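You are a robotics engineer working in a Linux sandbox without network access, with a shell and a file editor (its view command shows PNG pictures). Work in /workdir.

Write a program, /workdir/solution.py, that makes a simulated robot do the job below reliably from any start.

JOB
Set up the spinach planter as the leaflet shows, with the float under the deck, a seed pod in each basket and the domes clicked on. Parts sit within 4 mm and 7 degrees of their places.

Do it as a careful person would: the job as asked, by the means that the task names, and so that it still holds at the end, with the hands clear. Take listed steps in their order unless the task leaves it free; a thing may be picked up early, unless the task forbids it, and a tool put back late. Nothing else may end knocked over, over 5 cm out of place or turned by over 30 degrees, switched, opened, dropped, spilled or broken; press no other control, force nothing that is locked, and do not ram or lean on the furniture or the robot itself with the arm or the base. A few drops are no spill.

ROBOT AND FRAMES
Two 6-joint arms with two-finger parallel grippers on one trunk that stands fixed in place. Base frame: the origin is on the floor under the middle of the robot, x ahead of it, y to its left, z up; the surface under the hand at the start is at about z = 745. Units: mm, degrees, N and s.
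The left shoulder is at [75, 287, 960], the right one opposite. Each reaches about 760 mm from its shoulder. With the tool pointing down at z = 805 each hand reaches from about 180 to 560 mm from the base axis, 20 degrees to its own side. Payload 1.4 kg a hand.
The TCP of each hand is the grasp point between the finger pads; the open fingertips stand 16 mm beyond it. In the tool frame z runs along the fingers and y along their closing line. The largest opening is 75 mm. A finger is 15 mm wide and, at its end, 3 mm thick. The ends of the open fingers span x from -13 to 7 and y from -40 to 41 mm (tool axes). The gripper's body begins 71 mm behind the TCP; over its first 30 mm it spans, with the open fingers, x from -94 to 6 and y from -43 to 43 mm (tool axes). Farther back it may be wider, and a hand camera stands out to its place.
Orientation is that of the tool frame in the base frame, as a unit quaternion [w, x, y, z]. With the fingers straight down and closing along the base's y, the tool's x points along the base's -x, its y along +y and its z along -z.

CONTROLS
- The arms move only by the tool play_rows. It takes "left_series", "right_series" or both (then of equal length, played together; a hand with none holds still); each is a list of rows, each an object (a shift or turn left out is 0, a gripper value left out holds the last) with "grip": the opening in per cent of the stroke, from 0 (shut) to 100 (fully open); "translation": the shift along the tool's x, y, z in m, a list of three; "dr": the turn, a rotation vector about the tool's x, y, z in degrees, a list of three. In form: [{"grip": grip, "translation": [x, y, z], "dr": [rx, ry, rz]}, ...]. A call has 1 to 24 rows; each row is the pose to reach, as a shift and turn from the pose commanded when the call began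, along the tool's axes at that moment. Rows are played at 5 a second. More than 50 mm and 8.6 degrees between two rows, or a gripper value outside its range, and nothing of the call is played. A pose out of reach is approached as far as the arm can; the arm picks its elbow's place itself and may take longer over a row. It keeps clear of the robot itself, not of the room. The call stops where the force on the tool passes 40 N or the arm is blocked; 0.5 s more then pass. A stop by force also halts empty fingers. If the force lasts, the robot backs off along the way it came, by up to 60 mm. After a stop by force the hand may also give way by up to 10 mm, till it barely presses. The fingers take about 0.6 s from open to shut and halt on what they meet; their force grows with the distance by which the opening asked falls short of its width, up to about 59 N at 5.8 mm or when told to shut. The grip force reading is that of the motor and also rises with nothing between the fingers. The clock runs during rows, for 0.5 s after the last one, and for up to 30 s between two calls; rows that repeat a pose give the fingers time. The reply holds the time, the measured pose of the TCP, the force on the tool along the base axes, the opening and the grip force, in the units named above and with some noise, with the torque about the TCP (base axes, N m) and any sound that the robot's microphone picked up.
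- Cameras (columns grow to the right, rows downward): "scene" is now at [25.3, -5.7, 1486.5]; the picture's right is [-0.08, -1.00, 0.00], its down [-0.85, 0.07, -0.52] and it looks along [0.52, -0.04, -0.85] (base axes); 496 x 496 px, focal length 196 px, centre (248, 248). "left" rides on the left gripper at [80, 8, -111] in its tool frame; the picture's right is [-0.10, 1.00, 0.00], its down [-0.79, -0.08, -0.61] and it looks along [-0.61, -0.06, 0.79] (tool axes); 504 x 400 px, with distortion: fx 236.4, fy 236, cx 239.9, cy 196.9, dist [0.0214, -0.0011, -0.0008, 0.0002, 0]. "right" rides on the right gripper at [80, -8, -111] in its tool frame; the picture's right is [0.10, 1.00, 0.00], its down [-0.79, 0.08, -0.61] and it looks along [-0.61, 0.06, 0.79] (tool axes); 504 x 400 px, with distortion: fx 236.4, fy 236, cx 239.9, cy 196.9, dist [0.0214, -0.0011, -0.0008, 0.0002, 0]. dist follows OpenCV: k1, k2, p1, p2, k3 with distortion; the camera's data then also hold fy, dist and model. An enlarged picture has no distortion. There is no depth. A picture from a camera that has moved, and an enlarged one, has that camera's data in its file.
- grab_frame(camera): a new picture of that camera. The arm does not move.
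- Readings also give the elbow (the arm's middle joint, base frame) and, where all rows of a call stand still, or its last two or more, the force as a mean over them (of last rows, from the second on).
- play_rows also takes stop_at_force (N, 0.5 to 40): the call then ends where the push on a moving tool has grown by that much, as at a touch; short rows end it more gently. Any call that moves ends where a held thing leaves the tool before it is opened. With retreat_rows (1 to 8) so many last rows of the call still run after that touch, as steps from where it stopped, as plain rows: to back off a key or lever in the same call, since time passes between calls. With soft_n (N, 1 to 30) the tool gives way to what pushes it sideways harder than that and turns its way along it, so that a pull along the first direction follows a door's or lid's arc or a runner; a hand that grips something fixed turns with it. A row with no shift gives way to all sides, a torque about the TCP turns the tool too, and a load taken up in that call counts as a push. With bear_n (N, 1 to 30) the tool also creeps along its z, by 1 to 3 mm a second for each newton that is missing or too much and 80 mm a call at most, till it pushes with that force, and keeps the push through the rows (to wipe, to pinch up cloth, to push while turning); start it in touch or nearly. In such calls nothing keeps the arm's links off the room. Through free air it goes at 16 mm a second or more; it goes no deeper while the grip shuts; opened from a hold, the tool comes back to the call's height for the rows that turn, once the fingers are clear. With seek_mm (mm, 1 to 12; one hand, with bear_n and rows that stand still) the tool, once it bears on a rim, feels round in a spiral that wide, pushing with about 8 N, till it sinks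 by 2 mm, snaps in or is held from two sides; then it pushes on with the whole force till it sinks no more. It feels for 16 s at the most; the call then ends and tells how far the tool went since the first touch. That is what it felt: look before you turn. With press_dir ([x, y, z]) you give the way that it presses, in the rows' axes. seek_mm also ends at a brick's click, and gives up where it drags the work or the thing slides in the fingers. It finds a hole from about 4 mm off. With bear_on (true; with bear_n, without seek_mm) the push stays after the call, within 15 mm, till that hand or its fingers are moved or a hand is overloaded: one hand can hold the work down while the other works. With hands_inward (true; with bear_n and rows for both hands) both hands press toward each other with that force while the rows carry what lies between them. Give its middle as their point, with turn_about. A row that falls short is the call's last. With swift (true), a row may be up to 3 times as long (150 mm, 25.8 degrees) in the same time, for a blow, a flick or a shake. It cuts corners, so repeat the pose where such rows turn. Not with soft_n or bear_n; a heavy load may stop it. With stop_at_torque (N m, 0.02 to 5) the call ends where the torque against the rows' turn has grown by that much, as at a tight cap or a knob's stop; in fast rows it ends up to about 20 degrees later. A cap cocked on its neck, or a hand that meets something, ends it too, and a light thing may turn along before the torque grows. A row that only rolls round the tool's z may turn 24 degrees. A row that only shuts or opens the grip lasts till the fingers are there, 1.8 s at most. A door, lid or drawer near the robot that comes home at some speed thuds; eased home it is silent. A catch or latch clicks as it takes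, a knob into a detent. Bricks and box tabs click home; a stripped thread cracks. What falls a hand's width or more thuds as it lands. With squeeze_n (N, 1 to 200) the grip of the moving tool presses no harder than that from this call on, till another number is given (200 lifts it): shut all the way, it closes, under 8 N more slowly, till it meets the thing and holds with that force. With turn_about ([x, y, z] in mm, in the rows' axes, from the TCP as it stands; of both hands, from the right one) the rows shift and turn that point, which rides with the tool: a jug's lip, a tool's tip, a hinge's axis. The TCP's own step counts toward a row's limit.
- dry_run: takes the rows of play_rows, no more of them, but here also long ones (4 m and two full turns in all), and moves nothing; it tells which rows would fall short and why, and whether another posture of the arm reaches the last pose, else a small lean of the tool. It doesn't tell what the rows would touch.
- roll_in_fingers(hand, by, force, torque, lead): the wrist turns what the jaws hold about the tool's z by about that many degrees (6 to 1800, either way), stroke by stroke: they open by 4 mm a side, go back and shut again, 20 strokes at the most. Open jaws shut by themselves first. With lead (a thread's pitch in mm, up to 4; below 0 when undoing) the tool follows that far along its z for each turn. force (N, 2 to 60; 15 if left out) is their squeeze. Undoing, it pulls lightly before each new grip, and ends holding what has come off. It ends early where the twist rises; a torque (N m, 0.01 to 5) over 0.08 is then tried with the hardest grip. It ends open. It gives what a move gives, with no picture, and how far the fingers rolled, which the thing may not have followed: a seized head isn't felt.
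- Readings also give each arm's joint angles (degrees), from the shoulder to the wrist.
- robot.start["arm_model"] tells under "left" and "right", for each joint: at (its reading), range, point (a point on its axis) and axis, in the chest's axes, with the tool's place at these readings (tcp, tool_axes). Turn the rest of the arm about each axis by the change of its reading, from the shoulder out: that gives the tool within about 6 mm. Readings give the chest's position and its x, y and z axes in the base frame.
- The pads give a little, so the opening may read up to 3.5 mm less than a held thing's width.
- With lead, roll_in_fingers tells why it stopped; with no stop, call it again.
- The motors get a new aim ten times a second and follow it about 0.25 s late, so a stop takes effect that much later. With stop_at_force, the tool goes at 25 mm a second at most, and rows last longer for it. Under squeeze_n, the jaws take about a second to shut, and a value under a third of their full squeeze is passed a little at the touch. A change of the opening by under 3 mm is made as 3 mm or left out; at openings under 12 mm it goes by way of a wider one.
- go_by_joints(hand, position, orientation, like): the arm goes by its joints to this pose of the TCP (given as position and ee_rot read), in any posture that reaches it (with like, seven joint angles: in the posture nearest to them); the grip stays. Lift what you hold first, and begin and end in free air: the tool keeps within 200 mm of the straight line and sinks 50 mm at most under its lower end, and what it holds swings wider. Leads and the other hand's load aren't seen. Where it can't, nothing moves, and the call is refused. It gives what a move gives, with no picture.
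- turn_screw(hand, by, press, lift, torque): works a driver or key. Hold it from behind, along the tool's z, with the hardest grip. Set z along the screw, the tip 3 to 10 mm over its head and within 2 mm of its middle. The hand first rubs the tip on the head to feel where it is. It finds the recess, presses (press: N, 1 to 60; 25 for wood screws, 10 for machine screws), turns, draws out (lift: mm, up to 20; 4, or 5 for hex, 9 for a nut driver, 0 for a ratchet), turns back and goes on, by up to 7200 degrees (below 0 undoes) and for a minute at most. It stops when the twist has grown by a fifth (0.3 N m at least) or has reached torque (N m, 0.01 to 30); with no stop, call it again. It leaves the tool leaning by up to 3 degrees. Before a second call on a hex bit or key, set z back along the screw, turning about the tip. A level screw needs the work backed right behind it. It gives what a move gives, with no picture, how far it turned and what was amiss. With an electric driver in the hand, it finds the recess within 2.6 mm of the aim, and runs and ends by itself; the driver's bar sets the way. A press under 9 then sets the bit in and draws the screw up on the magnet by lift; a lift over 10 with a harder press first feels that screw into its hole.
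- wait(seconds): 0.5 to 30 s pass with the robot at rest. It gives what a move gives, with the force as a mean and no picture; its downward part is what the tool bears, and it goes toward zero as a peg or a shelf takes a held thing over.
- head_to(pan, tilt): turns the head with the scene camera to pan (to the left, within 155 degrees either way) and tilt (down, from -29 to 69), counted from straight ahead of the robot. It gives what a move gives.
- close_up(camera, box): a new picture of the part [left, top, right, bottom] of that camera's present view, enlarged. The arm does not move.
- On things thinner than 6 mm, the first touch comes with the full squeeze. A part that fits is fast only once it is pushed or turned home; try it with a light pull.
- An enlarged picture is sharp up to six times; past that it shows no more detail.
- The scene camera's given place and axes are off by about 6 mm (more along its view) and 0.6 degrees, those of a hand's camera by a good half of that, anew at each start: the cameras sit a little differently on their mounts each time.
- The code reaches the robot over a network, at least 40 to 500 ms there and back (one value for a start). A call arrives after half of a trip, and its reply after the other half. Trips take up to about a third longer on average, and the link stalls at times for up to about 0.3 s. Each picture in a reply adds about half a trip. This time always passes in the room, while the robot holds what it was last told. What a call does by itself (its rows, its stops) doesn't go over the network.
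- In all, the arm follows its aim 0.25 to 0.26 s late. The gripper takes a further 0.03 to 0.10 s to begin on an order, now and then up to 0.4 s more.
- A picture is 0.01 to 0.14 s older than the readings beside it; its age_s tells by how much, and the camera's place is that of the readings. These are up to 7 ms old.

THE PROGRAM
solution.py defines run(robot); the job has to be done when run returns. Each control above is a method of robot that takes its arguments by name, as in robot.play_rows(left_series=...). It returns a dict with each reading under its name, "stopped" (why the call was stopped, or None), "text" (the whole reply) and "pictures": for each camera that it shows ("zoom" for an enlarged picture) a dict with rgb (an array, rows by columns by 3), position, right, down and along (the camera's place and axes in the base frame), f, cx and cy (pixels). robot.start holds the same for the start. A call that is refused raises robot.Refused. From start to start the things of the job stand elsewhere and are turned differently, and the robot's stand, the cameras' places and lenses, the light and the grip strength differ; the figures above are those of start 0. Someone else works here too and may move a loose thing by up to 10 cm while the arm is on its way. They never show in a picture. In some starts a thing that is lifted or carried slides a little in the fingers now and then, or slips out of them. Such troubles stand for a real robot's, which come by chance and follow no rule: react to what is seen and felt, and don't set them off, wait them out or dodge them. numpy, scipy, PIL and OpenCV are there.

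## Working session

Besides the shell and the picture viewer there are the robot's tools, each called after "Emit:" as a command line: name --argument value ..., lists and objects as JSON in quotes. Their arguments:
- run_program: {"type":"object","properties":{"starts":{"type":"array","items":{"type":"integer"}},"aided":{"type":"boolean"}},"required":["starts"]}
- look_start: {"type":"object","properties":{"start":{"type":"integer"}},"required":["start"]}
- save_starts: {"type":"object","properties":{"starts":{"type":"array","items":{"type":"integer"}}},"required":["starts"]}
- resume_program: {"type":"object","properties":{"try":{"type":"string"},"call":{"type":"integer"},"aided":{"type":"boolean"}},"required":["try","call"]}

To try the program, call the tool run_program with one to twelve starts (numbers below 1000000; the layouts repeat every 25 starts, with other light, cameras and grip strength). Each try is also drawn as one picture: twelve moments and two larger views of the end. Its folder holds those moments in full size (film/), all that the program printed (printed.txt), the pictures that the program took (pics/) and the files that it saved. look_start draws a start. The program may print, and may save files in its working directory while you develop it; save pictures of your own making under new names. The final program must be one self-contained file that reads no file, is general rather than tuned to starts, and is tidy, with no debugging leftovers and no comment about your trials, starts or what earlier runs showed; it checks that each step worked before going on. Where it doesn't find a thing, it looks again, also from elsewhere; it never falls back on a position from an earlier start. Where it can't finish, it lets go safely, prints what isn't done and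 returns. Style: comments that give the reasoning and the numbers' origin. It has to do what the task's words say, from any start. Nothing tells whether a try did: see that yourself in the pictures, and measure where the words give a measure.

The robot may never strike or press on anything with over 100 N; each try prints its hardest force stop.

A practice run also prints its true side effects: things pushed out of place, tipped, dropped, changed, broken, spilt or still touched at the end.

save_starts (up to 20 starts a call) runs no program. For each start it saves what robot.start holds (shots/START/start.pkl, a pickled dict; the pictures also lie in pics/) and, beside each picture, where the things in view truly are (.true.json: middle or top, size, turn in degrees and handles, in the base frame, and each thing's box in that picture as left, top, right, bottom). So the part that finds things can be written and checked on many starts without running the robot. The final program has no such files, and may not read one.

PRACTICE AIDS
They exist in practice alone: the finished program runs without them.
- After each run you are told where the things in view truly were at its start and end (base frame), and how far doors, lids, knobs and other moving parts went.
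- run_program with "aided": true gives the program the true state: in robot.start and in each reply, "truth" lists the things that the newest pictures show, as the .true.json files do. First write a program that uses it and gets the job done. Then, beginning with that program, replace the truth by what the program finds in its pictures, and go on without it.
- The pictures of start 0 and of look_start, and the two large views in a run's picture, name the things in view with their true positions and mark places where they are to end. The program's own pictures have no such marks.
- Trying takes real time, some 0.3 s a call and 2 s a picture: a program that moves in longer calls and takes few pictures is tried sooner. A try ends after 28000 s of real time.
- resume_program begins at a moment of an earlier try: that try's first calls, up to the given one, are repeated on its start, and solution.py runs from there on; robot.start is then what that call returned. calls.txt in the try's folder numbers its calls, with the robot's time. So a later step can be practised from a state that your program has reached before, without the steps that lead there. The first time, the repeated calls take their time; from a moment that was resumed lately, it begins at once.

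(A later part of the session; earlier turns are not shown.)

```bash
cd /workdir; cat src/50_scene.py
```

```text
# ---------------------------------------------------------------------------
# Finding things in pictures
# ---------------------------------------------------------------------------
WORK_LOW, WORK_HIGH = vec(130, -760), vec(800, 760)  # the part of the bench that the hands can reach


def corners(low, high):
    return box(*zip(low, high)).points


def level(T, z):
    return pose((T[0, 3], T[1, 3], z), turn(Z * heading(T[:3, 0])))


def disc(diameter):
    return cv2.getStructuringElement(cv2.MORPH_ELLIPSE, (2 * int(diameter / 2) + 1,) * 2)


def top_view(view, T, low, high, mm):
    """The picture as if seen square on to the x-y plane of T; rows run along x, columns along y."""
    x, y = np.meshgrid(np.arange(low[0], high[0], mm), np.arange(low[1], high[1], mm), indexing="ij")
    return view.colours(view.project(apply(T, np.stack([x, y, 0 * x], -1))))


def find_long_part(view, shape, height, feet, yaws):
    """The best fit of a long, level part anywhere on the bench, by the edges of its face at `height`.

    feet lists the levels on which it may stand. The search compares the directions of edges, as
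    their strength changes with the light.
    """
    mm, found = 2.0, []
    rows = shape.outline(vec(0, 0, 2000))
    rows = rows[abs(rows[:, 2] - height) < 6]
    shown = copy(view)
    shown.smooth = np.pad(1 - np.float32(view.silhouette(view.blockers))[1:-1, 1:-1], 1)[..., None].repeat(3, -1)
    for foot in feet:
        image, known = (top_view(v, pose((foot + height) * Z), WORK_LOW, WORK_HIGH, mm) for v in (view, shown))
        layers = []
        for tone in np.unique(rows[:, 9:12], axis=0):
            slope = np.dstack(np.gradient(cv2.GaussianBlur(logs(image) @ tone, (0, 0), 1.2)))
            layers.append((rows[(rows[:, 9:12] == tone).all(1)],
                           np.float32(known[..., :1] * slope / np.hypot(np.linalg.norm(slope, axis=-1, keepdims=True), 0.05))))
        for yaw in yaws:
            R, score = turn(Z * yaw), 0
            half = (abs(rows[:, :3] @ R.T).max(0)[:2] / mm).astype(int) + 2
            for some, layer in layers:
                mask = np.zeros((*2 * half + 1, 2), np.float32)
                np.add.at(mask, tuple((np.round(some[:, :3] @ R[:2].T / mm).astype(int) + half).T), -some[:, 6:9] @ R[:2].T)
                score = score + cv2.matchTemplate(layer, mask, cv2.TM_CCORR)
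            best = np.unravel_index(score.argmax(), score.shape)
            found.append((score.max(), pose(np.r_[WORK_LOW + (best + half) * mm, foot], R)))
    found.sort(key=lambda f: -f[0])
    note("long", [(round(s / len(rows), 2), T[:2, 3].round(), round(heading(T[:3, 0]))) for s, T in found[:4]])  # dev
    fits = [Fit(view, shape, T, spread((20, 20, 8), (tilt, tilt, 4)), reaches=(8, 6, 4, 2.5, 2))
            for _, T in found[:4] for tilt in (0.6, 8)]
    return max(fits, key=lambda f: f.count * (1 + f.weakest))


def find_fallen_bar(view, T):
    """The best fit of the light bar where it has fallen over, either way, within 120 mm of T."""
    shifts, found = np.array([(x, y, 0) for x in range(-120, 121, 3) for y in range(-120, 121, 8)], float), []
    for way in (0, 180):
        starts = [level(T, BOARD_Z) @ pose(R=turn(Z * (way + yaw))) @ BAR.fallen for yaw in range(-30, 31, 2)]
        scores = np.array([scan(view, BAR, start, shifts) for start in starts])
        i, k = np.unravel_index(scores.argmax(), scores.shape)
        found.append(Fit(view, BAR, shifted(starts[i], shifts[k]), spread((10, 10, 1), (0.3, 2, 3)), reaches=(8, 6, 4, 2.5, 2)))
    return max(found, key=lambda f: f.support + f.weakest)


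def find_holder(view, spots, holes):
    """The best fit of the holder, with posts in these holes, within 100 mm along x and 50 along y of some poses."""
    kit, found = Group([(HOLDER, np.eye(4))] + [(POST, T) for T in holes]), []
    shifts = np.array([(x, y, 0) for x in range(-102, 103, 3) for y in range(-51, 52, 3)], float)
    for T in spots:
        score = scan(view, kit, T, shifts)
        found.append(Fit(view, kit, shifted(T, shifts[score.argmax()]), spread((5, 5, 1), (0.3, 0.3, 3))))
    return max(found, key=lambda f: f.count)


class Board:
    """The board under the tank, whose edges show as thin dark lines, and the bench round it.

    It is sought square to a guessed pose; `plainness` tells how well its side edges show so.
    """

    def __init__(self, views, guess):
        low, high, across, along = vec(-290, -520), vec(160, 520), 0, 0
        for view in views:
            grey = logs(top_view(view, guess, low, high, 1.0)).mean(-1)
            dark = cv2.GaussianBlur(grey, (0, 0), 3.0) - grey
            across = np.maximum(across, np.median(dark[150:430], 0))
            along = np.maximum(along, np.percentile(np.diff(grey[:, 160:880], axis=0), 25, axis=1))
        width = int(2 * BOARD_HALF[1])
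        both = across[:-width] + across[width:]
        # The front edge is the last step up from the shaded front face before the tank's own.
        x, y = low + BOARD_HALF + (100 + along[100:150].argmax(), both.argmax())
        self.pose, self.plainness = guess @ pose((x, y, 0)), both.max()
        self.solids = [box((0, 2000), (-2000, 2000), (0, BENCH_Z)),
                       box(*zip(-BOARD_HALF, BOARD_HALF), (-20, 0)).at(self.pose)]

    def inside(self, points):
        """How far points lie within the board's outline."""
        return (BOARD_HALF - abs(apply(inv(self.pose), points)[..., :2])).min(-1)

    def rests(self, shape, R, view, pixel):
        """The poses of a part with axes R and its middle at a pixel: on the board, on the bench, or
        tipped over the edge between. The edge is known to about 4 mm. Each comes with its tilt's doubt."""
        high, low = (standing(shape, R, view, pixel, z) for z in (BOARD_Z, BENCH_Z))
        skin = apply(low, shape.skin)
        foot, middle = skin[skin[:, 2] < BENCH_Z + 4], apply(standing(shape, R, view, pixel, BENCH_Z + 5), shape.middle)
        poses = [(high, 1.0)] * bool(self.inside(apply(high, shape.middle)) > -4)
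        poses += [(low, 1.0)] * bool(self.inside(skin[skin[:, 2] < BOARD_Z]).max() < 4)
        local = apply(inv(self.pose), middle)[:2]
        k = (BOARD_HALF - abs(local)).argmin()
        outward = self.pose[:3, k] * np.sign(local[k])
        span = np.ptp(foot @ outward)
        if span > 30 and -span / 2 - 4 < self.inside(middle) < 4:
            tip = turn(np.cross(Z, outward) * np.degrees(np.arcsin((BOARD_Z - BENCH_Z) / (0.88 * span))))
            poses.append((standing(shape, tip @ R, view, pixel, BENCH_Z), 4.0))
        return poses or [(low, 3.0)]


def standing(shape, R, view, pixel, ground):
    """The pose of a round part with axes R that touches the ground and has its middle at a pixel."""
    height = -((shape.skin - shape.middle) @ R[2]).min()
    return pose(view.on_plane(pixel, ground + height) - R @ shape.middle, R)


def find_rim(view, T):
    """A dome looks much the same either way up, but for its bright rim when that faces the eye.

    Returns T moved to where such a ring shows, and how plainly it does (-1 to 1; 0 if it faces away).
    """
    if angle(view.eye - T[:3, 3], -T[:3, 2]) > 68:
        return T, 0.0
    shifts = np.array(list(product(np.arange(-8, 8.1, 0.7), np.arange(-8, 8.1, 0.7), [0])))
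    inside, on, outside = (logs(view.colours(view.project(apply(T, circle((0, 0, 0), r, ANY)[:, :3]) + shifts[:, None]))) @ RIM
                           for r in (18.8, 21.2, 23.6))
    ridge = np.tanh((on - np.maximum(inside, outside)) / 0.05).mean(1)
    return shifted(T, shifts[ridge.argmax()] * (ridge.max() > 0.2)), float(ridge.max())


def by_its_rim(view, T):
    """A dome's pose refitted to its rim, if that shows; it may be tipped any way over something."""
    def merit(fit):  # a ring is the same either way up, but the dome has to touch the ground
        return fit.count - fit.surprise / 2 - max(abs(lowest(fit.pose) - (BENCH_Z + BOARD_Z) / 2) - 9, 0)

    def lowest(T):
        return apply(T, DOME.skin)[:, 2].min()

    axes = [turn(Z * yaw) @ turn(Y * tilt) for tilt in (10, 20, 30, 150, 165) for yaw in range(0, 360, 45)]
    starts = [T] + [standing(DOME, R, view, view.project(apply(T, DOME.middle)), lowest(T)) for R in axes]
    fit = max((Fit(view, Rim(), start, spread(5, 8), reaches=(12, 8, 5, 3, 2, 2)) for start in starts), key=merit)
    note("rim", round(fit.support, 2), fit.count, round(fit.surprise, 1), round(merit(fit) / max(fit.samples, 1), 2), gap(T, fit.pose), off_truth(DOME, fit.pose))  # dev
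    if fit.support < 0.66 or merit(fit) < 25:
        return T
    # The ring's size says less about its distance than the ground does.
    ray = unit(fit.pose[:3, 3] - view.eye)
    return shifted(fit.pose, ray * np.clip((lowest(T) - lowest(fit.pose)) / ray[2], -4, 4) / 2)


def by_its_cap(view, thing):
    """A standing post refitted to its top, in a list that is empty if that does not show."""
    if thing.shape is not POST:
        return []
    start = slide(view, Cap(), thing.pose, 8 * view.scale(apply(thing.pose, POST.height * Z)), 1.0)[0]
    fit = Fit(view, Cap(), thing.pose, spread((3, 3, 1), 0.4), start, (4, 3, 2, 2))
    note("cap", round(fit.support, 2), fit.count, gap(thing.pose, fit.pose), off_truth(POST, fit.pose))  # dev
    return [Thing(POST, fit.pose)] * (fit.support > 0.55 and fit.count > 10)


# How each round part can come to rest: the angles of its axis from the vertical.
POSTURES = {BASKET: (0, 180, 75), POD: (0, 180, 84), DOME: (0, 180, 90), FLOAT: (0, 99), POST: (0, 90)}


class Search:
    """The loose round parts that a view shows on the wood.

    Each pixel's colour, compared with the wood round it, speaks for or against each kind of part.
    Silhouettes in every posture are matched to that; the best are then fitted to the edges.
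    """

    def __init__(self, view, board, known):
        self.view, self.board = view, board
        pixels = np.stack(np.meshgrid(np.arange(view.size[0]), np.arange(view.size[1])), -1)
        self.ground = view.on_plane(pixels, BOARD_Z)
        down = view.ray(pixels)[..., 2] < -0.2
        self.mm = view.scale(view.on_plane(view.size * (0.5, 0.4), BOARD_Z + 20))  # pixels per mm
        covered = cv2.dilate(view.silhouette(known + view.fingers), disc(5 * self.mm)) > 0
        rgb = logs(view.smooth)
        features = np.stack([rgb[..., 1], rgb[..., 0] - rgb[..., 1], rgb[..., 1] - rgb[..., 2]], -1)
        wood = down & ~covered & (features[..., 1] > 0.18) & (features[..., 2] > 0.08)
        usual = np.median(features[wood], 0) if wood.any() else vec(4.7, 0.35, 0.4)
        off = features - usual
        wood &= (abs(off[..., 1]) < 0.17) & ((off[..., 0] > -0.2) | (off[..., 2] > -0.1))
        weight = wood.astype(np.float32) + 1e-3
        blur = (int(70 * self.mm) | 1,) * 2
        local = cv2.blur(np.float32(off * wood[..., None]), blur) / cv2.blur(weight, blur)[..., None]
        bright, red, yellow = np.moveaxis(off - local, -1, 0)
        # Against the wood, in log units: pods and baskets are 0.3 to 0.9 darker and 0.25 less yellow
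        # (shadows keep their yellow), domes and white are 0.25 less red, the float's rod 0.7 more.
        dark = np.minimum((-yellow - 0.09) / 0.08, (-bright - 0.12) / 0.15)
        pale = np.minimum((-red - 0.13) / 0.06, (bright + 0.35) / 0.15)
        rod, white = (red - 0.25) / 0.12, np.minimum(pale, bright / 0.1 + 0.5)
        # The evidence for each of a shape's solids; blobs in the last one start the search.
        self.evidence = {BASKET: [dark, dark], POD: [np.minimum(dark, (red + 0.26) / 0.05)], DOME: [pale], POST: [pale],
                         FLOAT: [np.maximum(white, -0.4), rod]}
        self.evidence = {shape: np.float32(np.clip(e, -1, 1)) for shape, e in self.evidence.items()}
        self.other = ~wood & ~covered & down
        # The bench ends 60 mm before the board, and the floor beyond it is dark too.
        self.open = np.ones_like(covered)
        self.close(covered | ~down | (self.ground[..., 0] < board.pose[0, 3] - BOARD_HALF[0] - 50))

    def close(self, pixels):
        """Leave out pixels that are hidden or explained; they count a little against any part."""
        self.open &= ~pixels
        for layers in self.evidence.values():
            layers[:, pixels] = -0.2

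    def all(self, shapes):
        """Every part in view as (shape, pose, quality), the plainest first."""
        found = []
        for kinds, size in (((FLOAT,), 3), ((BASKET, POD), 15), ((DOME,), 24), ((POST,), 8)):
            if set(kinds) & set(shapes):
                seeds = cv2.blur(self.evidence[kinds[0]][-1], (int(size * self.mm) | 1,) * 2)
                seeds *= ((self.ground[..., :2] > WORK_LOW) & (self.ground[..., :2] < WORK_HIGH)).all(-1)
                for _ in range(14):
                    _, top, _, seed = cv2.minMaxLoc(seeds * self.open)
                    if top < 0.45:
                        break
                    best = self.explain(kinds, vec(*seed))
                    cv2.circle(seeds, seed, int(20 * self.mm), 0, -1)
                    if best and best[2] > 0.5:
                        found.append(best)
                        self.close(cv2.dilate(self.view.silhouette(placed(*best[:2])), disc(3 * self.mm)) > 0)
        return found

    def explain(self, shapes, seed):
        """The shape, pose and quality that best account for the blob at this pixel."""
        matches = []
        for shape in shapes:
            for tilt in POSTURES[shape]:
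                yaws = range(0, 360, 12 if shape.height < 90 else 6) if tilt % 180 else (0,)
                tried = [self.match(shape, turn(Z * yaw) @ turn(Y * tilt), seed) for yaw in yaws]
                tried.sort(key=lambda m: -m[0])
                matches += tried[:1] + [m for m in tried if m[2][:, 2] @ tried[0][2][:, 2] < 0][:1]
        most = max(m[0] for m in matches)
        fits = [self.refine(shape, *rest) for gain, shape, R, pixel in matches if gain > max(0.55 * most, 0)
                for rest in self.board.rests(shape, R, self.view, pixel)]
        return max(fits, key=lambda f: f[2], default=None)

    def match(self, shape, R, seed):
        """How much evidence a silhouette can cover near the seed, and the pixel of its middle then."""
        T = standing(shape, R, self.view, seed, (BOARD_Z + BENCH_Z) / 2)
        pixels = self.view.project(apply(T, shape.skin[::5]))
        corner = np.floor(pixels.min(0)) - 3
        size = np.minimum(np.ceil(pixels.max(0)) + 4 - corner, 400)
        masks = np.float32(self.masks(shape, T, size, corner))
        reach = int(min(0.75 * shape.height * self.view.scale(apply(T, shape.middle)), 150))
        gain = sum(cv2.matchTemplate(self.cut(evidence, corner - reach, size + 2 * reach), mask, cv2.TM_CCORR)
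                   for evidence, mask in zip(self.evidence[shape], masks))
        # The silhouette has to cover the seed.
        covers = self.cut(masks.sum(0)[::-1, ::-1], corner + size - 1 - seed - reach, gain.shape[::-1], 0.0)
        _, top, _, at = cv2.minMaxLoc(np.where(covers > 0, gain, -1e9))
        return top, shape, R, seed + at - reach

    def masks(self, shape, T, *window):
        """The pixels of each of a shape's solids; the nearer one counts where they overlap."""
        masks = [self.view.silhouette([solid], *window) for solid in placed(shape, T)]
        front = masks[-1 if (self.view.eye - T[:3, 3]) @ T[:3, 2] > 0 else 0]
        return [mask > 0 if mask is front else mask > front for mask in masks]

    def cut(self, image, corner, size, outside=-0.2):
        """A window of an image; what lies outside the picture counts a little against."""
        move = np.float32([[1, 0, -corner[0]], [0, 1, -corner[1]]])
        return cv2.warpAffine(image, move, tuple(int(v) for v in size), flags=cv2.INTER_NEAREST, borderValue=outside)

    def refine(self, shape, T, tilt):
        """Fit the edges, with the part resting on the ground; the quality is 1 for a perfect match."""
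        view = self.view
        T, ridge = find_rim(view, T) if shape is DOME else (T, 0)
        pivot, tilt = pose(apply(T, shape.middle), turn(Z * heading(T[:3, 2]))), tilt + 5 * (ridge > 0.2)
        fit = Fit(view, shape, T, spread_about(pivot, T, (8, 8, 1 + tilt / 3), (tilt, tilt, 12)), reaches=(6, 4, 3, 2))
        T = fit.pose
        masks = self.masks(shape, T)
        mask = np.uint8(sum(masks))
        rim = (cv2.dilate(mask, disc(8 * self.mm)) > cv2.dilate(mask, disc(2 * self.mm))) & self.open
        inside = (mask > 0) & self.open
        if inside.sum() < 0.5 * mask.sum() or not rim.any() or not view.within(view.project(apply(T, shape.middle)), 12 * self.mm + 4):
            return shape, T, 0.0
        layers = self.evidence[shape]
        agreement = (sum(e[m & inside].sum() for e, m in zip(layers, masks)) / inside.sum() + 1) / 2
        agreement -= (layers[:, rim].max(0) > 0).mean()
        # Most parts stand upright. A float that stands looks much like one that lies and points away.
        usual = (0.1 if shape is FLOAT else 0.04) * (T[2, 2] > 0.9) - 0.04 * (shape is DOME and abs(T[2, 2]) < 0.5)
        return shape, T, float(fit.support + agreement) / 2 + usual + 0.3 * ridge - 0.005 * min(fit.surprise, 20)

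    def clutter(self):
        """Solids for what is wider than any part, such as the leaflet; they are left out of the search."""
        other = cv2.morphologyEx(np.uint8(self.other & self.open), cv2.MORPH_CLOSE, disc(7 * self.mm))
        wide = cv2.dilate(cv2.erode(other, disc(78 * self.mm)), disc(110 * self.mm)) & other
        count, labels = cv2.connectedComponents(wide)
        solids = []
        dark = np.uint8(self.evidence[BASKET][0] > 0)
        beside = cv2.dilate(cv2.erode(dark, disc(17 * self.mm)), disc(40 * self.mm)) > 0  # a basket or pod, with its shadow
        for patch in (labels == i for i in range(1, count)):
            if (patch & ~beside).sum() > (60 * self.mm) ** 2 and dark[patch].mean() < 0.5:
                points = np.minimum(self.view.on_plane(np.argwhere(patch & ~beside)[:, ::-1], BENCH_Z)[:, :2], WORK_HIGH + 400)
                outline = cv2.approxPolyDP(cv2.convexHull(np.float32(points)), 2, True)[:, 0]
                # A patch that stretches far away from the camera is something upright.
                top = 350 if np.ptp(points[:, 0]) > 260 else 40
                solids.append(Solid([(x, y, BENCH_Z + z) for x, y in outline for z in (0, top)]))
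                self.close(patch)
        return solids


class Head:
    """The scene camera. It stays put, and the tank fixes its true pose."""

    def __init__(self, robot):
        self.robot, self.correction = robot, np.eye(4)
        robot.head_to(pan=0, tilt=58)
        robot.wait(seconds=0.5)
        self.whole = View(robot.grab_frame(camera="scene")["pictures"]["scene"])

    def look(self, points, margin=4):
        view = take(self.robot, "scene", self.whole, points, margin)
        view.pose = self.correction @ view.given
        return view

    def anchor(self, seen, truth):
        self.correction = truth @ inv(seen) @ self.correction
        self.whole.pose = self.correction @ self.whole.given
```

```bash
cd /workdir; cat src/70_job.py | head -330
```

```text
# ---------------------------------------------------------------------------
# The job
# ---------------------------------------------------------------------------
ATTEMPTS = 24
# After a part has caught on a rim it is aimed anew, then off to each side in turn, in shares of its play.
DITHER = np.array([(0, 0, 0), (0, 0, 0), (1, 0, 0), (-1, 0, 0), (0, 1, 0), (0, -1, 0)])


class Job:
    def __init__(self, robot):
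        self.arms = {hand: Arm(robot, hand) for hand in HANDS}
        self.robot, self.scene = robot, None
        self.origin = None  # the pose from which the last part was taken
        self.letdowns = []  # the spots at which picking or setting down has failed
        self.tried = []     # the grasps that were used for the present seat

    # -- getting about ------------------------------------------------------
    def travel(self, arm, goal, opening=None, margin=22, park_other=True):
        """Take an arm to these joint angles by a clear route, the other arm out of the way."""
        other = self.arms[OTHER[arm.hand]]
        if park_other:
            self.park(other)
        if not arm.aim_known:
            arm.take_aim()
        way = route(arm, goal, max(opening or 0, arm.opening), self.scene.room(more=other.solids() + other.burden()), margin)
        note("route", arm.hand, len(way), [forward(arm.hand, q)[:3, 3].round() for q in way[1:]]) if arm.held else 0  # dev
        arm.follow(arm.paced(way, 30 if arm.held else 40), opening)

    def park(self, arm):
        arm.local = np.eye(4)
        if abs(arm.q - PARK[arm.hand]).max() > 3:
            self.travel(arm, PARK[arm.hand], margin=35, park_other=False)

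    def check(self, seat=None):
        for arm in self.arms.values():
            self.park(arm)
        return self.scene.check(seat)

    # -- getting to know the scene and the arms -----------------------------
    def prepare(self):
        for arm in self.arms.values():
            arm.follow(arm.paced([arm.q, PARK[arm.hand]], 40))
        self.scene = Scene(self.robot)
        for arm in self.arms.values():
            for _ in range(3):
                if self.calibrate(arm):
                    break
            else:
                raise Trouble(f"the {arm.hand} hand's camera does not show the tank")

    def calibrate(self, arm):
        """Look at the tank from the postures that tell most about the arm's errors, and fit those."""
        scene, tank = self.scene, self.scene.tank
        decks = [thing for thing in scene.loose if thing.shape is DECK]
        target = Group([(TANK, np.eye(4))] + [(DECK, inv(tank) @ deck.pose) for deck in decks])
        middle, room, postures = apply(tank, (40, 0, 50)), scene.room(), []
        arm.forget()
        for roll, side, lean, distance in product((-100, -50, 0, 50, 100), (-30, 0, 30), (-40, -20, 0, 20), (260, 340)):
            R = turn(Z * heading(middle - BASE[arm.hand])) @ turn(vec(side, lean, 0)) @ tool_axes(roll)
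            q = inverse(arm.hand, pose(middle - R @ (arm.mount[:3, 3] + distance * unit(vec(-0.25, 0, 1))), R))
            if arm.slack(q) > 8 and room.gaps(arm.balls(q, 75)).min() > 45:
                postures.append((q, arm.sensitivity(q, arm.camera(q), tank)[0] / vec(0.6, 0.6, 0.6, 0.15, 0.15, 0.15)[:, None]))
        for _ in range(min(11, len(postures))):
            gains = [np.linalg.slogdet(np.eye(6) + J @ arm.covariance @ J.T)[1] - 0.004 * abs(q - arm.q).max() for q, J in postures]
            self.travel(arm, postures.pop(int(np.argmax(gains)))[0], 75, margin=45)
            view, starts = arm.look(), [tank]
            if len(arm.sightings) < 3:
                rolled = [pose(view.eye, turn(view.pose[:3, 2] * roll)) @ shifted(tank, -view.eye) for roll in range(-8, 9, 2)]
                starts = [T for T, _ in sorted((slide(view, target, T, 40, 2) for T in rolled), key=lambda s: -s[1])[:3]]
            prior = np.linalg.inv(4 * arm.doubt(view.angles, tank))
            fit = max((Fit(view, target, tank, prior, T, (8, 6, 4, 2.5, 2, 2)) for T in starts), key=lambda f: f.count)
            note("calib", arm.hand, fit.count, round(fit.support, 2), round(fit.weakest, 2), gap(tank, fit.pose))  # dev
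            if fit.support > 0.7:
                arm.learn(view, fit, tank)
            if len(arm.sightings) == 7:
                break
        # All this is void if someone has moved the tank or the deck meanwhile.
        self.check()
        scene.survey()
        moves = [gap(tank, scene.tank)] + [gap(deck.pose, scene.last_seen[DECK]) for deck in decks]
        note(arm.errors, moves)  # dev
        return len(arm.sightings) >= 5 and all(norm(move[:3]) < 1.5 for move in moves)

    # -- looking ------------------------------------------------------------
    def find_again(self, arm, thing):
        """The part as the hand camera shows it now; its neighbours are listed anew as well."""
        scene, shape, found = self.scene, thing.shape, []
        long = shape in (DECK, BAR, POST)
        view = arm.look(None if long else thing.middle + corners((-60, -60, 0), (60, 60, 1)), 0)
        if not long or shape is POST and thing.pose[2, 2] < 0.5:
            found = scene.search(view, thing)
        same = [t for t, quality in found if t.shape is shape and quality > 0.55 + norm(t.middle - thing.middle) / 400]
        same.sort(key=lambda t: norm(t.middle - thing.middle))
        if not same:  # what is long, or has no wood behind it, is found by its edges alone
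            view.blockers = scene.before(thing)
            prior = spread((1.5, 1.5, 1), (0.6, 0.6, 1)) if scene.in_holder(thing) else spread((8, 8, 1.5), (0.5, 1, 2) if long else 2)
            start = thing.pose if long else slide(view, shape, thing.pose, 12 * view.scale(thing.middle))[0]
            fit = Fit(view, shape, thing.pose, prior, start, (8, 6, 4, 2.5, 2))
            note("edges", shape.name, round(fit.support, 2), round(fit.weakest, 2), fit.count, gap(thing.pose, fit.pose), off_truth(shape, fit.pose))  # dev
            same = by_its_cap(view, thing) or [Thing(shape, fit.pose)] * (fit.weakest > 0.35 if long else fit.support > 0.7)
        if same and shape is DOME:
            same[0] = Thing(DOME, by_its_rim(view, same[0].pose))
        keep("again", view, shape, same[0].pose if same else thing.pose, arm)  # dev
        note("again", [(round(q, 2), off_truth(t.shape, t.pose)) for t, q in found])  # dev
        if not same:
            raise Trouble(f"the {shape.name} is not where it was seen")
        scene.loose.remove(thing)
        for neighbour in [t for t, quality in found if quality > 0.8] + same[:1]:
            scene.merge(neighbour)
        return same[0]

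    def still_there(self, arm, thing):
        """A last look from close by, as someone may have moved the part."""
        view = arm.look(thing.points if thing.shape not in (DECK, BAR, POST) else None)
        view.blockers = self.scene.before(thing)
        fit = Fit(view, thing.shape, thing.pose, spread(1.5, 1.5 if thing.shape is not POST else 0.5), reaches=(8, 5, 3, 2))
        keep("close", view, thing.shape, fit.pose, arm)  # dev
        note("close", round(fit.support, 2), round(fit.weakest, 2), fit.count, round(fit.surprise, 1), gap(thing.pose, fit.pose), off_truth(thing.shape, fit.pose))  # dev
        if fit.support < 0.45 and not by_its_cap(view, thing):
            raise Trouble(f"the {thing.shape.name} is no longer under the hand")

    def see_held(self, arm, view, close):
        """Refit the held part's pose in the fingers, from `close` by or from the head.

        Mostly the part is where it was gripped, and the picture adds little. It is taken to have
        slid or swung between the pads only if its edges fit clearly better so.
        """
        shape, tool, error = arm.held.shape, arm.tool, 0.3 if close else 0.7  # mm to which the view knows the tool
        model = Rim(arm.held.pose[1, :2]) if shape is DOME else shape
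        expected, axes, pad = tool @ arm.held.pose, np.kron(np.eye(2), tool[:3, :3]), tool @ pose(PAD)
        still = axes @ arm.held_doubt @ axes.T + np.linalg.inv(spread(error, error / 5))
        depth = depth_doubt(view, expected[:3, 3])
        if shape is DOME:  # its pinched rim is neither quite round nor flat, and its smooth wall creeps on the pads
            depth = depth + np.linalg.inv(spread(0.8, 1.3))
            still = still + axes @ np.diag(vec(2.5, 0, 2.5, 0, 0, 0) ** 2) @ axes.T
        fit = best = Fit(view, model, expected, np.linalg.inv(still + depth), reaches=(5, 3, 2, 2))
        keep("held", view, shape, fit.pose, arm) if fit.samples < (12 if shape is POST else 20) else 0  # dev
        if fit.samples < (12 if shape is POST else 20):
            note("held unseen", fit.samples, off_truth(shape, expected))  # dev
            return
        starts, reach = [(expected, (14, 10, 6, 4, 2.5, 2))], 1
        if fit.weakest < 0.5:
            coarse, reach = view.coarse(pad[:3, 3], 1.0), 2
            swung = [pad @ pose(R=turn(Y * degrees)) @ inv(pad) @ expected for degrees in range(-40, 41, 4)]
            tried = sorted((slide(coarse, shape, T, 14 * coarse.scale(pad[:3, 3])) for T in swung), key=lambda s: -s[1])
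            starts += [(T, (6, 4, 2.5, 2)) for T, _ in tried[:3]] + [(T, starts[0][1]) for T in swung[::2] if shape is DOME]
        slid = still + reach ** 2 * np.linalg.inv(spread_about(pad, expected, (5, 1, 5), (3, 8, 3)))
        other = max((Fit(view, model, expected, np.linalg.inv(slid + depth), *start) for start in starts),
                    key=lambda f: (f.support + f.weakest) * min(f.samples / fit.samples + 0.3, 1) - f.surprise / 100)
        note("held", round(fit.support, 2), round(fit.weakest, 2), fit.count, round(fit.surprise, 1), gap(expected, fit.pose), "slid", round(other.support, 2), round(other.weakest, 2), gap(expected, other.pose), off_truth(shape, fit.pose))  # dev
        better = other.support + other.weakest > fit.support + fit.weakest + 0.3 or fit.surprise > other.surprise + 12
        if better and other.support > 0.75 and other.count > fit.samples / 2 and (close or fit.support < 0.6 or fit.weakest < 0.25):
            best = other
            note("TAKEN as slid", off_truth(shape, best.pose))  # dev
        keep("held", view, shape, best.pose, arm)  # dev
        if best.support > 0.5:
            T, doubt = best.with_doubt(still if best is fit else slid, UNMODELLED + depth)
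            arm.held, arm.held_doubt = Thing(shape, inv(tool) @ T), axes.T @ doubt @ axes
        elif shape not in (DECK, BAR, POST) and fit.samples >= 30 and (shape is DOME or max(fit.support, other.support) < 0.35):
            raise BadGrip(f"the {shape.name} is not seen where the fingers should have it")
        if shape is DOME and angle(arm.held.pose[:3, 2], tool[:3, :3].T @ expected[:3, 2]) > 6:
            raise BadGrip("the dome has tipped in the fingers")

    def backdrop(self, shape):
        """The solids against which a held part's edges are not trusted."""
        return [] if shape in (DECK, BAR, DOME) else self.scene.solids()

    def glance_at_held(self, arm):
        """By the hand's own camera, which cannot make out what is right before it, as a post's top is."""
        points = arm.held.points
        view = arm.look(apply(arm.tool, np.vstack([points[points[:, 2] > -60], PAD])))
        view.fingers += self.backdrop(arm.held.shape)
        self.see_held(arm, view, True)

    def take_bearings(self, arm):
        """The calibration leaves up to 3 mm. The hand camera's sight of the planter removes that, for this posture."""
        tank = self.scene.tank
        if arm.camera(arm.angles)[2, 3] < tank[2, 3] + TANK_HEIGHT + 30:  # from so low the rim does not show
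            return
        view = arm.look()
        view.blockers, doubt = arm.burden(), 4 * arm.doubt(view.angles, tank)
        fit = Fit(view, self.scene.planter(), tank, np.linalg.inv(doubt), reaches=(8, 6, 4, 2.5, 2))
        keep("bearings", view, TANK, fit.pose, arm)  # dev
        before = arm.tool @ pose(PAD)  # dev
        if fit.support > 0.65 and fit.count > 40:
            arm.local = tank @ inv(fit.with_doubt(doubt, depth_doubt(view, apply(arm.tool, PAD), 0.004))[0]) @ arm.local
        note("bearings", round(fit.support, 2), round(fit.weakest, 2), fit.count, gap(before, arm.tool @ pose(PAD)), arm.held and off_truth(arm.held.shape, arm.tool @ arm.held.pose))  # dev
        if fit.support < 0.3 and fit.samples > 60:
            raise Trouble("the tank is not under the hand")

    def oversee(self, arm):
        """By the scene camera: how far the tank has been moved, and where a long part is beside it."""
        scene = self.scene
        view = scene.tank_view(np.vstack([solid.points for solid in arm.burden()] + [arm.tool[:3, 3]]))
        view.blockers = arm.solids() + arm.burden()
        moved = scene.find_tank(view) if len(Trace(view, scene.planter(), scene.tank).points) > 50 else 0.0
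        if arm.held and arm.held.shape in (DECK, BAR):
            view.blockers, view.fingers = scene.assembly(TANK.walls), arm.solids()
            self.see_held(arm, view, False)
        elif arm.held:  # dev
            view.blockers, view.fingers = scene.assembly(), arm.solids()  # dev
            keep("over", view, arm.held.shape, arm.tool @ arm.held.pose, arm)  # dev
        return moved

    # -- picking ------------------------------------------------------------
    def plan(self, seat, things, gently=True):
        """The best (arm, thing, grasp, stance) for bringing one of these things to a seat.

        If there is none, the fingers may push the small parts beside it out of their way, and come
        20 mm into the upright wall that stands for the leaflet, which truly leans back.
        """
        scene, best, limit = self.scene, None, np.inf
        grasps = [g._replace(cost=g.cost + 2 * sum(alike(g.pose, T) for T in self.tried)) for g in grasps_of(seat.shape)]
        small = [] if gently else [thing for thing in scene.loose if thing.shape in (BASKET, POD, DOME)]
        places = {hand: placing(arm, seat, scene.tank, grasps, scene.room()) for hand, arm in self.arms.items()}
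        picks = [(arm, thing, picking(arm, thing, grasps, scene.room(small + [thing], clutter_back=0 if gently else 20)))
                 for arm in self.arms.values() for thing in things]
        for arm, thing, pick in picks:
            limit, i = best_grasp(pick, places[arm.hand], limit)
            if i is not None:
                best = arm, thing, grasps[i], pick.best(i)
        # A part that lies the wrong way up for both hands is passed from one to the other. Which height
        # the first hand takes decides whether the second has room, so each height is tried.
        own, heights = np.array([g.cost for g in grasps]) / 2 + 8, np.round([apply(g.pose, PAD)[2] / 8 for g in grasps])
        for arm, thing, pick in picks if isinstance(seat.shape, Lathe) and limit > 14 else ():
            for height in np.unique(heights):
                order = [i for i in np.argsort(own + pick.bounds.min(1)) if heights[i] == height][:20]
                for i in sorted(order, key=lambda i: own[i] + pick.best(i).cost)[:2]:
                    first = own[i] + pick.best(i).cost
                    for cost, _ in second_grasps(grasps[i], places[OTHER[arm.hand]])[:1] if first < limit else ():
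                        if first + cost < limit:
                            limit, best = first + cost, (arm, thing, grasps[i], pick.best(i))
        if best is None and gently:
            return self.plan(seat, things, False)
        if best is None:
            raise Trouble(f"no way to bring a {seat.shape.name} to its place")
        note("plan", best[0].hand, round(limit, 1), best[1].middle, "tilt", round(angle(best[1].pose[:3, 2], Z)), "q", best[0].roughly(best[3].tool).round(), best[3].opening, "hold", apply(best[2].pose, PAD), round(angle(best[2].pose[:3, 2], -Z)))  # dev
        return best

    def letdowns_at(self, point):
        return sum(norm(spot - point) < 15 for spot in self.letdowns)

    def candidates(self, shape):
        """The parts of one kind that have let the hand down least often."""
        if all(self.letdowns_at(thing.middle) >= 3 for thing in self.scene.loose if thing.shape is shape):
            self.sweep(shape)
        counts = {thing: self.letdowns_at(thing.middle) for thing in self.scene.loose if thing.shape is shape}
        if not counts:
            raise Trouble(f"no {shape.name} is in sight")
        return [thing for thing, count in counts.items() if count == min(counts.values())]

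    def sweep(self, shape):
        """Look for a part with the hand cameras, from all over the bench."""
        scene, known = self.scene, [thing.middle for thing in self.scene.loose]
        for arm in self.arms.values() if isinstance(shape, Lathe) else ():
            for x, y in ((280, 470), (430, 470), (430, 250), (280, 250), (280, 30), (430, 30)):
                at = vec(x, y * SIDE[arm.hand], 950)
                q = arm.roughly(pose(at, tool_axes(heading(at - BASE[arm.hand]), 5)))
                if arm.slack(q) > 2 and scene.room().gaps(arm.balls(q, 75)).min() > 20:
                    self.travel(arm, q, 75)
                    new = [thing for thing, quality in scene.search(arm.look())
                           if quality > 0.6 and all(norm(thing.middle - middle) > 22 for middle in known)]
                    for thing in new:
                        scene.merge(thing)
                    if any(thing.shape is shape for thing in new):
                        return

    def pick(self, seat):
        shape = seat.shape
        arm, thing, grasp, stance = self.plan(seat, self.candidates(shape))
        self.letdowns.append(thing.middle)
        try:
            # The hand camera is best at placing the part from close to the posture in which it is taken.
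            for _ in range(3):
                self.travel(arm, arm.solve(backed(stance.tool, STANDOFF)), stance.opening)
                arm, thing, grasp, stance = self.plan(seat, [self.find_again(arm, thing)])
                step = gap(arm.tool, backed(stance.tool, STANDOFF))
                if norm(step[:3]) < 20 and norm(step[3:]) < 18:
                    break
            else:
                self.travel(arm, arm.solve(backed(stance.tool, STANDOFF)), stance.opening)
            arm.glide(backed(stance.tool, STANDOFF - 10), backed(stance.tool, 32), grip=stance.opening)
            self.still_there(arm, thing)
        finally:  # should another attempt be needed, it comes from another side
            self.tried.append(grasp.pose)
        # Gripped rightly, a round part reads 0.5 to 3 mm less than its width; more means that it is askew.
        self.take(arm, shape, grasp, stance.tool, len(self.tried) / 2 - 0.2 if isinstance(shape, Lathe) else 4)
        self.origin = thing.pose
        self.scene.loose.remove(thing)
        arm.glide(shifted(stance.tool, rise_of(thing, self.scene.room()) * Z), speed=8)
        self.letdowns.pop()
        return arm

    def take(self, arm, shape, grasp, tool, excess=4):
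        """Go in and shut the fingers on a part for which `tool` is the right pose."""
        arm.glide(tool, speed=8)
        note("reach", gap(tool @ pose(PAD), arm.tool @ pose(PAD)))  # dev
        if norm(apply(arm.tool, PAD) - apply(tool, PAD)) > 8:
            raise Trouble(f"the fingers met something on their way to the {shape.name}")
        arm.settle(tool, PAD, vec(2.5, 2.5, 2, 3, 3, 1.5 if shape in (DECK, BAR) else 3), 3)
        arm.grip(0, squeeze_n=shape.squeeze)
        note("grip", gap(tool @ pose(PAD), arm.tool @ pose(PAD)), "width", arm.opening, round(grasp.width))  # dev
        if not -6 < arm.opening - grasp.width < excess:
            raise Trouble(f"the fingers closed to {arm.opening:.0f} mm on the {shape.name}")
        # The pads centre the part between them and square it; along their faces it stays as it stood.
        off = gap(pose(PAD), inv(arm.tool) @ tool @ pose(PAD)) * (1, 0, 1, 0, 1, 0)
        arm.held, arm.held_width = Thing(shape, nudged(pose(PAD), off) @ pose(-PAD) @ inv(grasp.pose)), arm.opening
        arm.held_doubt = np.linalg.inv(spread_about(pose(PAD), arm.held.pose, (1, 0.5, 1), (1, 1.5, 1)))

    def hand_over(self, giver, seat):
        """Pass the held part to the other hand, over the board behind the tank."""
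        scene, taker, shape = self.scene, self.arms[OTHER[giver.hand]], seat.shape
        place = placing(taker, seat, scene.tank, grasps_of(shape), scene.room())
        first = Grasp(inv(giver.held.pose), giver.opening, 0)
        tool, grasp = meeting(giver, taker, second_grasps(first, place), scene.room(), apply(scene.tank, (110, 0, 180)))
        self.travel(giver, giver.solve(tool))
        self.glance_at_held(giver)
        tool = giver.tool @ giver.held.pose @ grasp.pose
        note("meet", tool[:3, 3], giver.q, taker.solve(tool), "hold", apply(grasp.pose, PAD), round(angle(grasp.pose[:3, 2], -Z)))  # dev
        self.travel(taker, taker.solve(backed(tool, STANDOFF)), grasp.width + 18, park_other=False)
        # So far from where they were calibrated, the arms disagree by some millimetres: the taker looks itself.
        T = giver.tool @ giver.held.pose
        view = taker.look(apply(T, shape.skin), 35)
        view.blockers = giver.solids()
        fit = Fit(view, shape, T, spread(3, 2), reaches=(8, 6, 4, 2.5, 2))
        keep("passed", view, shape, fit.pose, taker)  # dev
        note("passed", round(fit.support, 2), round(fit.weakest, 2), fit.count, gap(T, fit.pose), off_truth(shape, fit.pose))  # dev
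        if fit.support > 0.5 and fit.count > 20:
```

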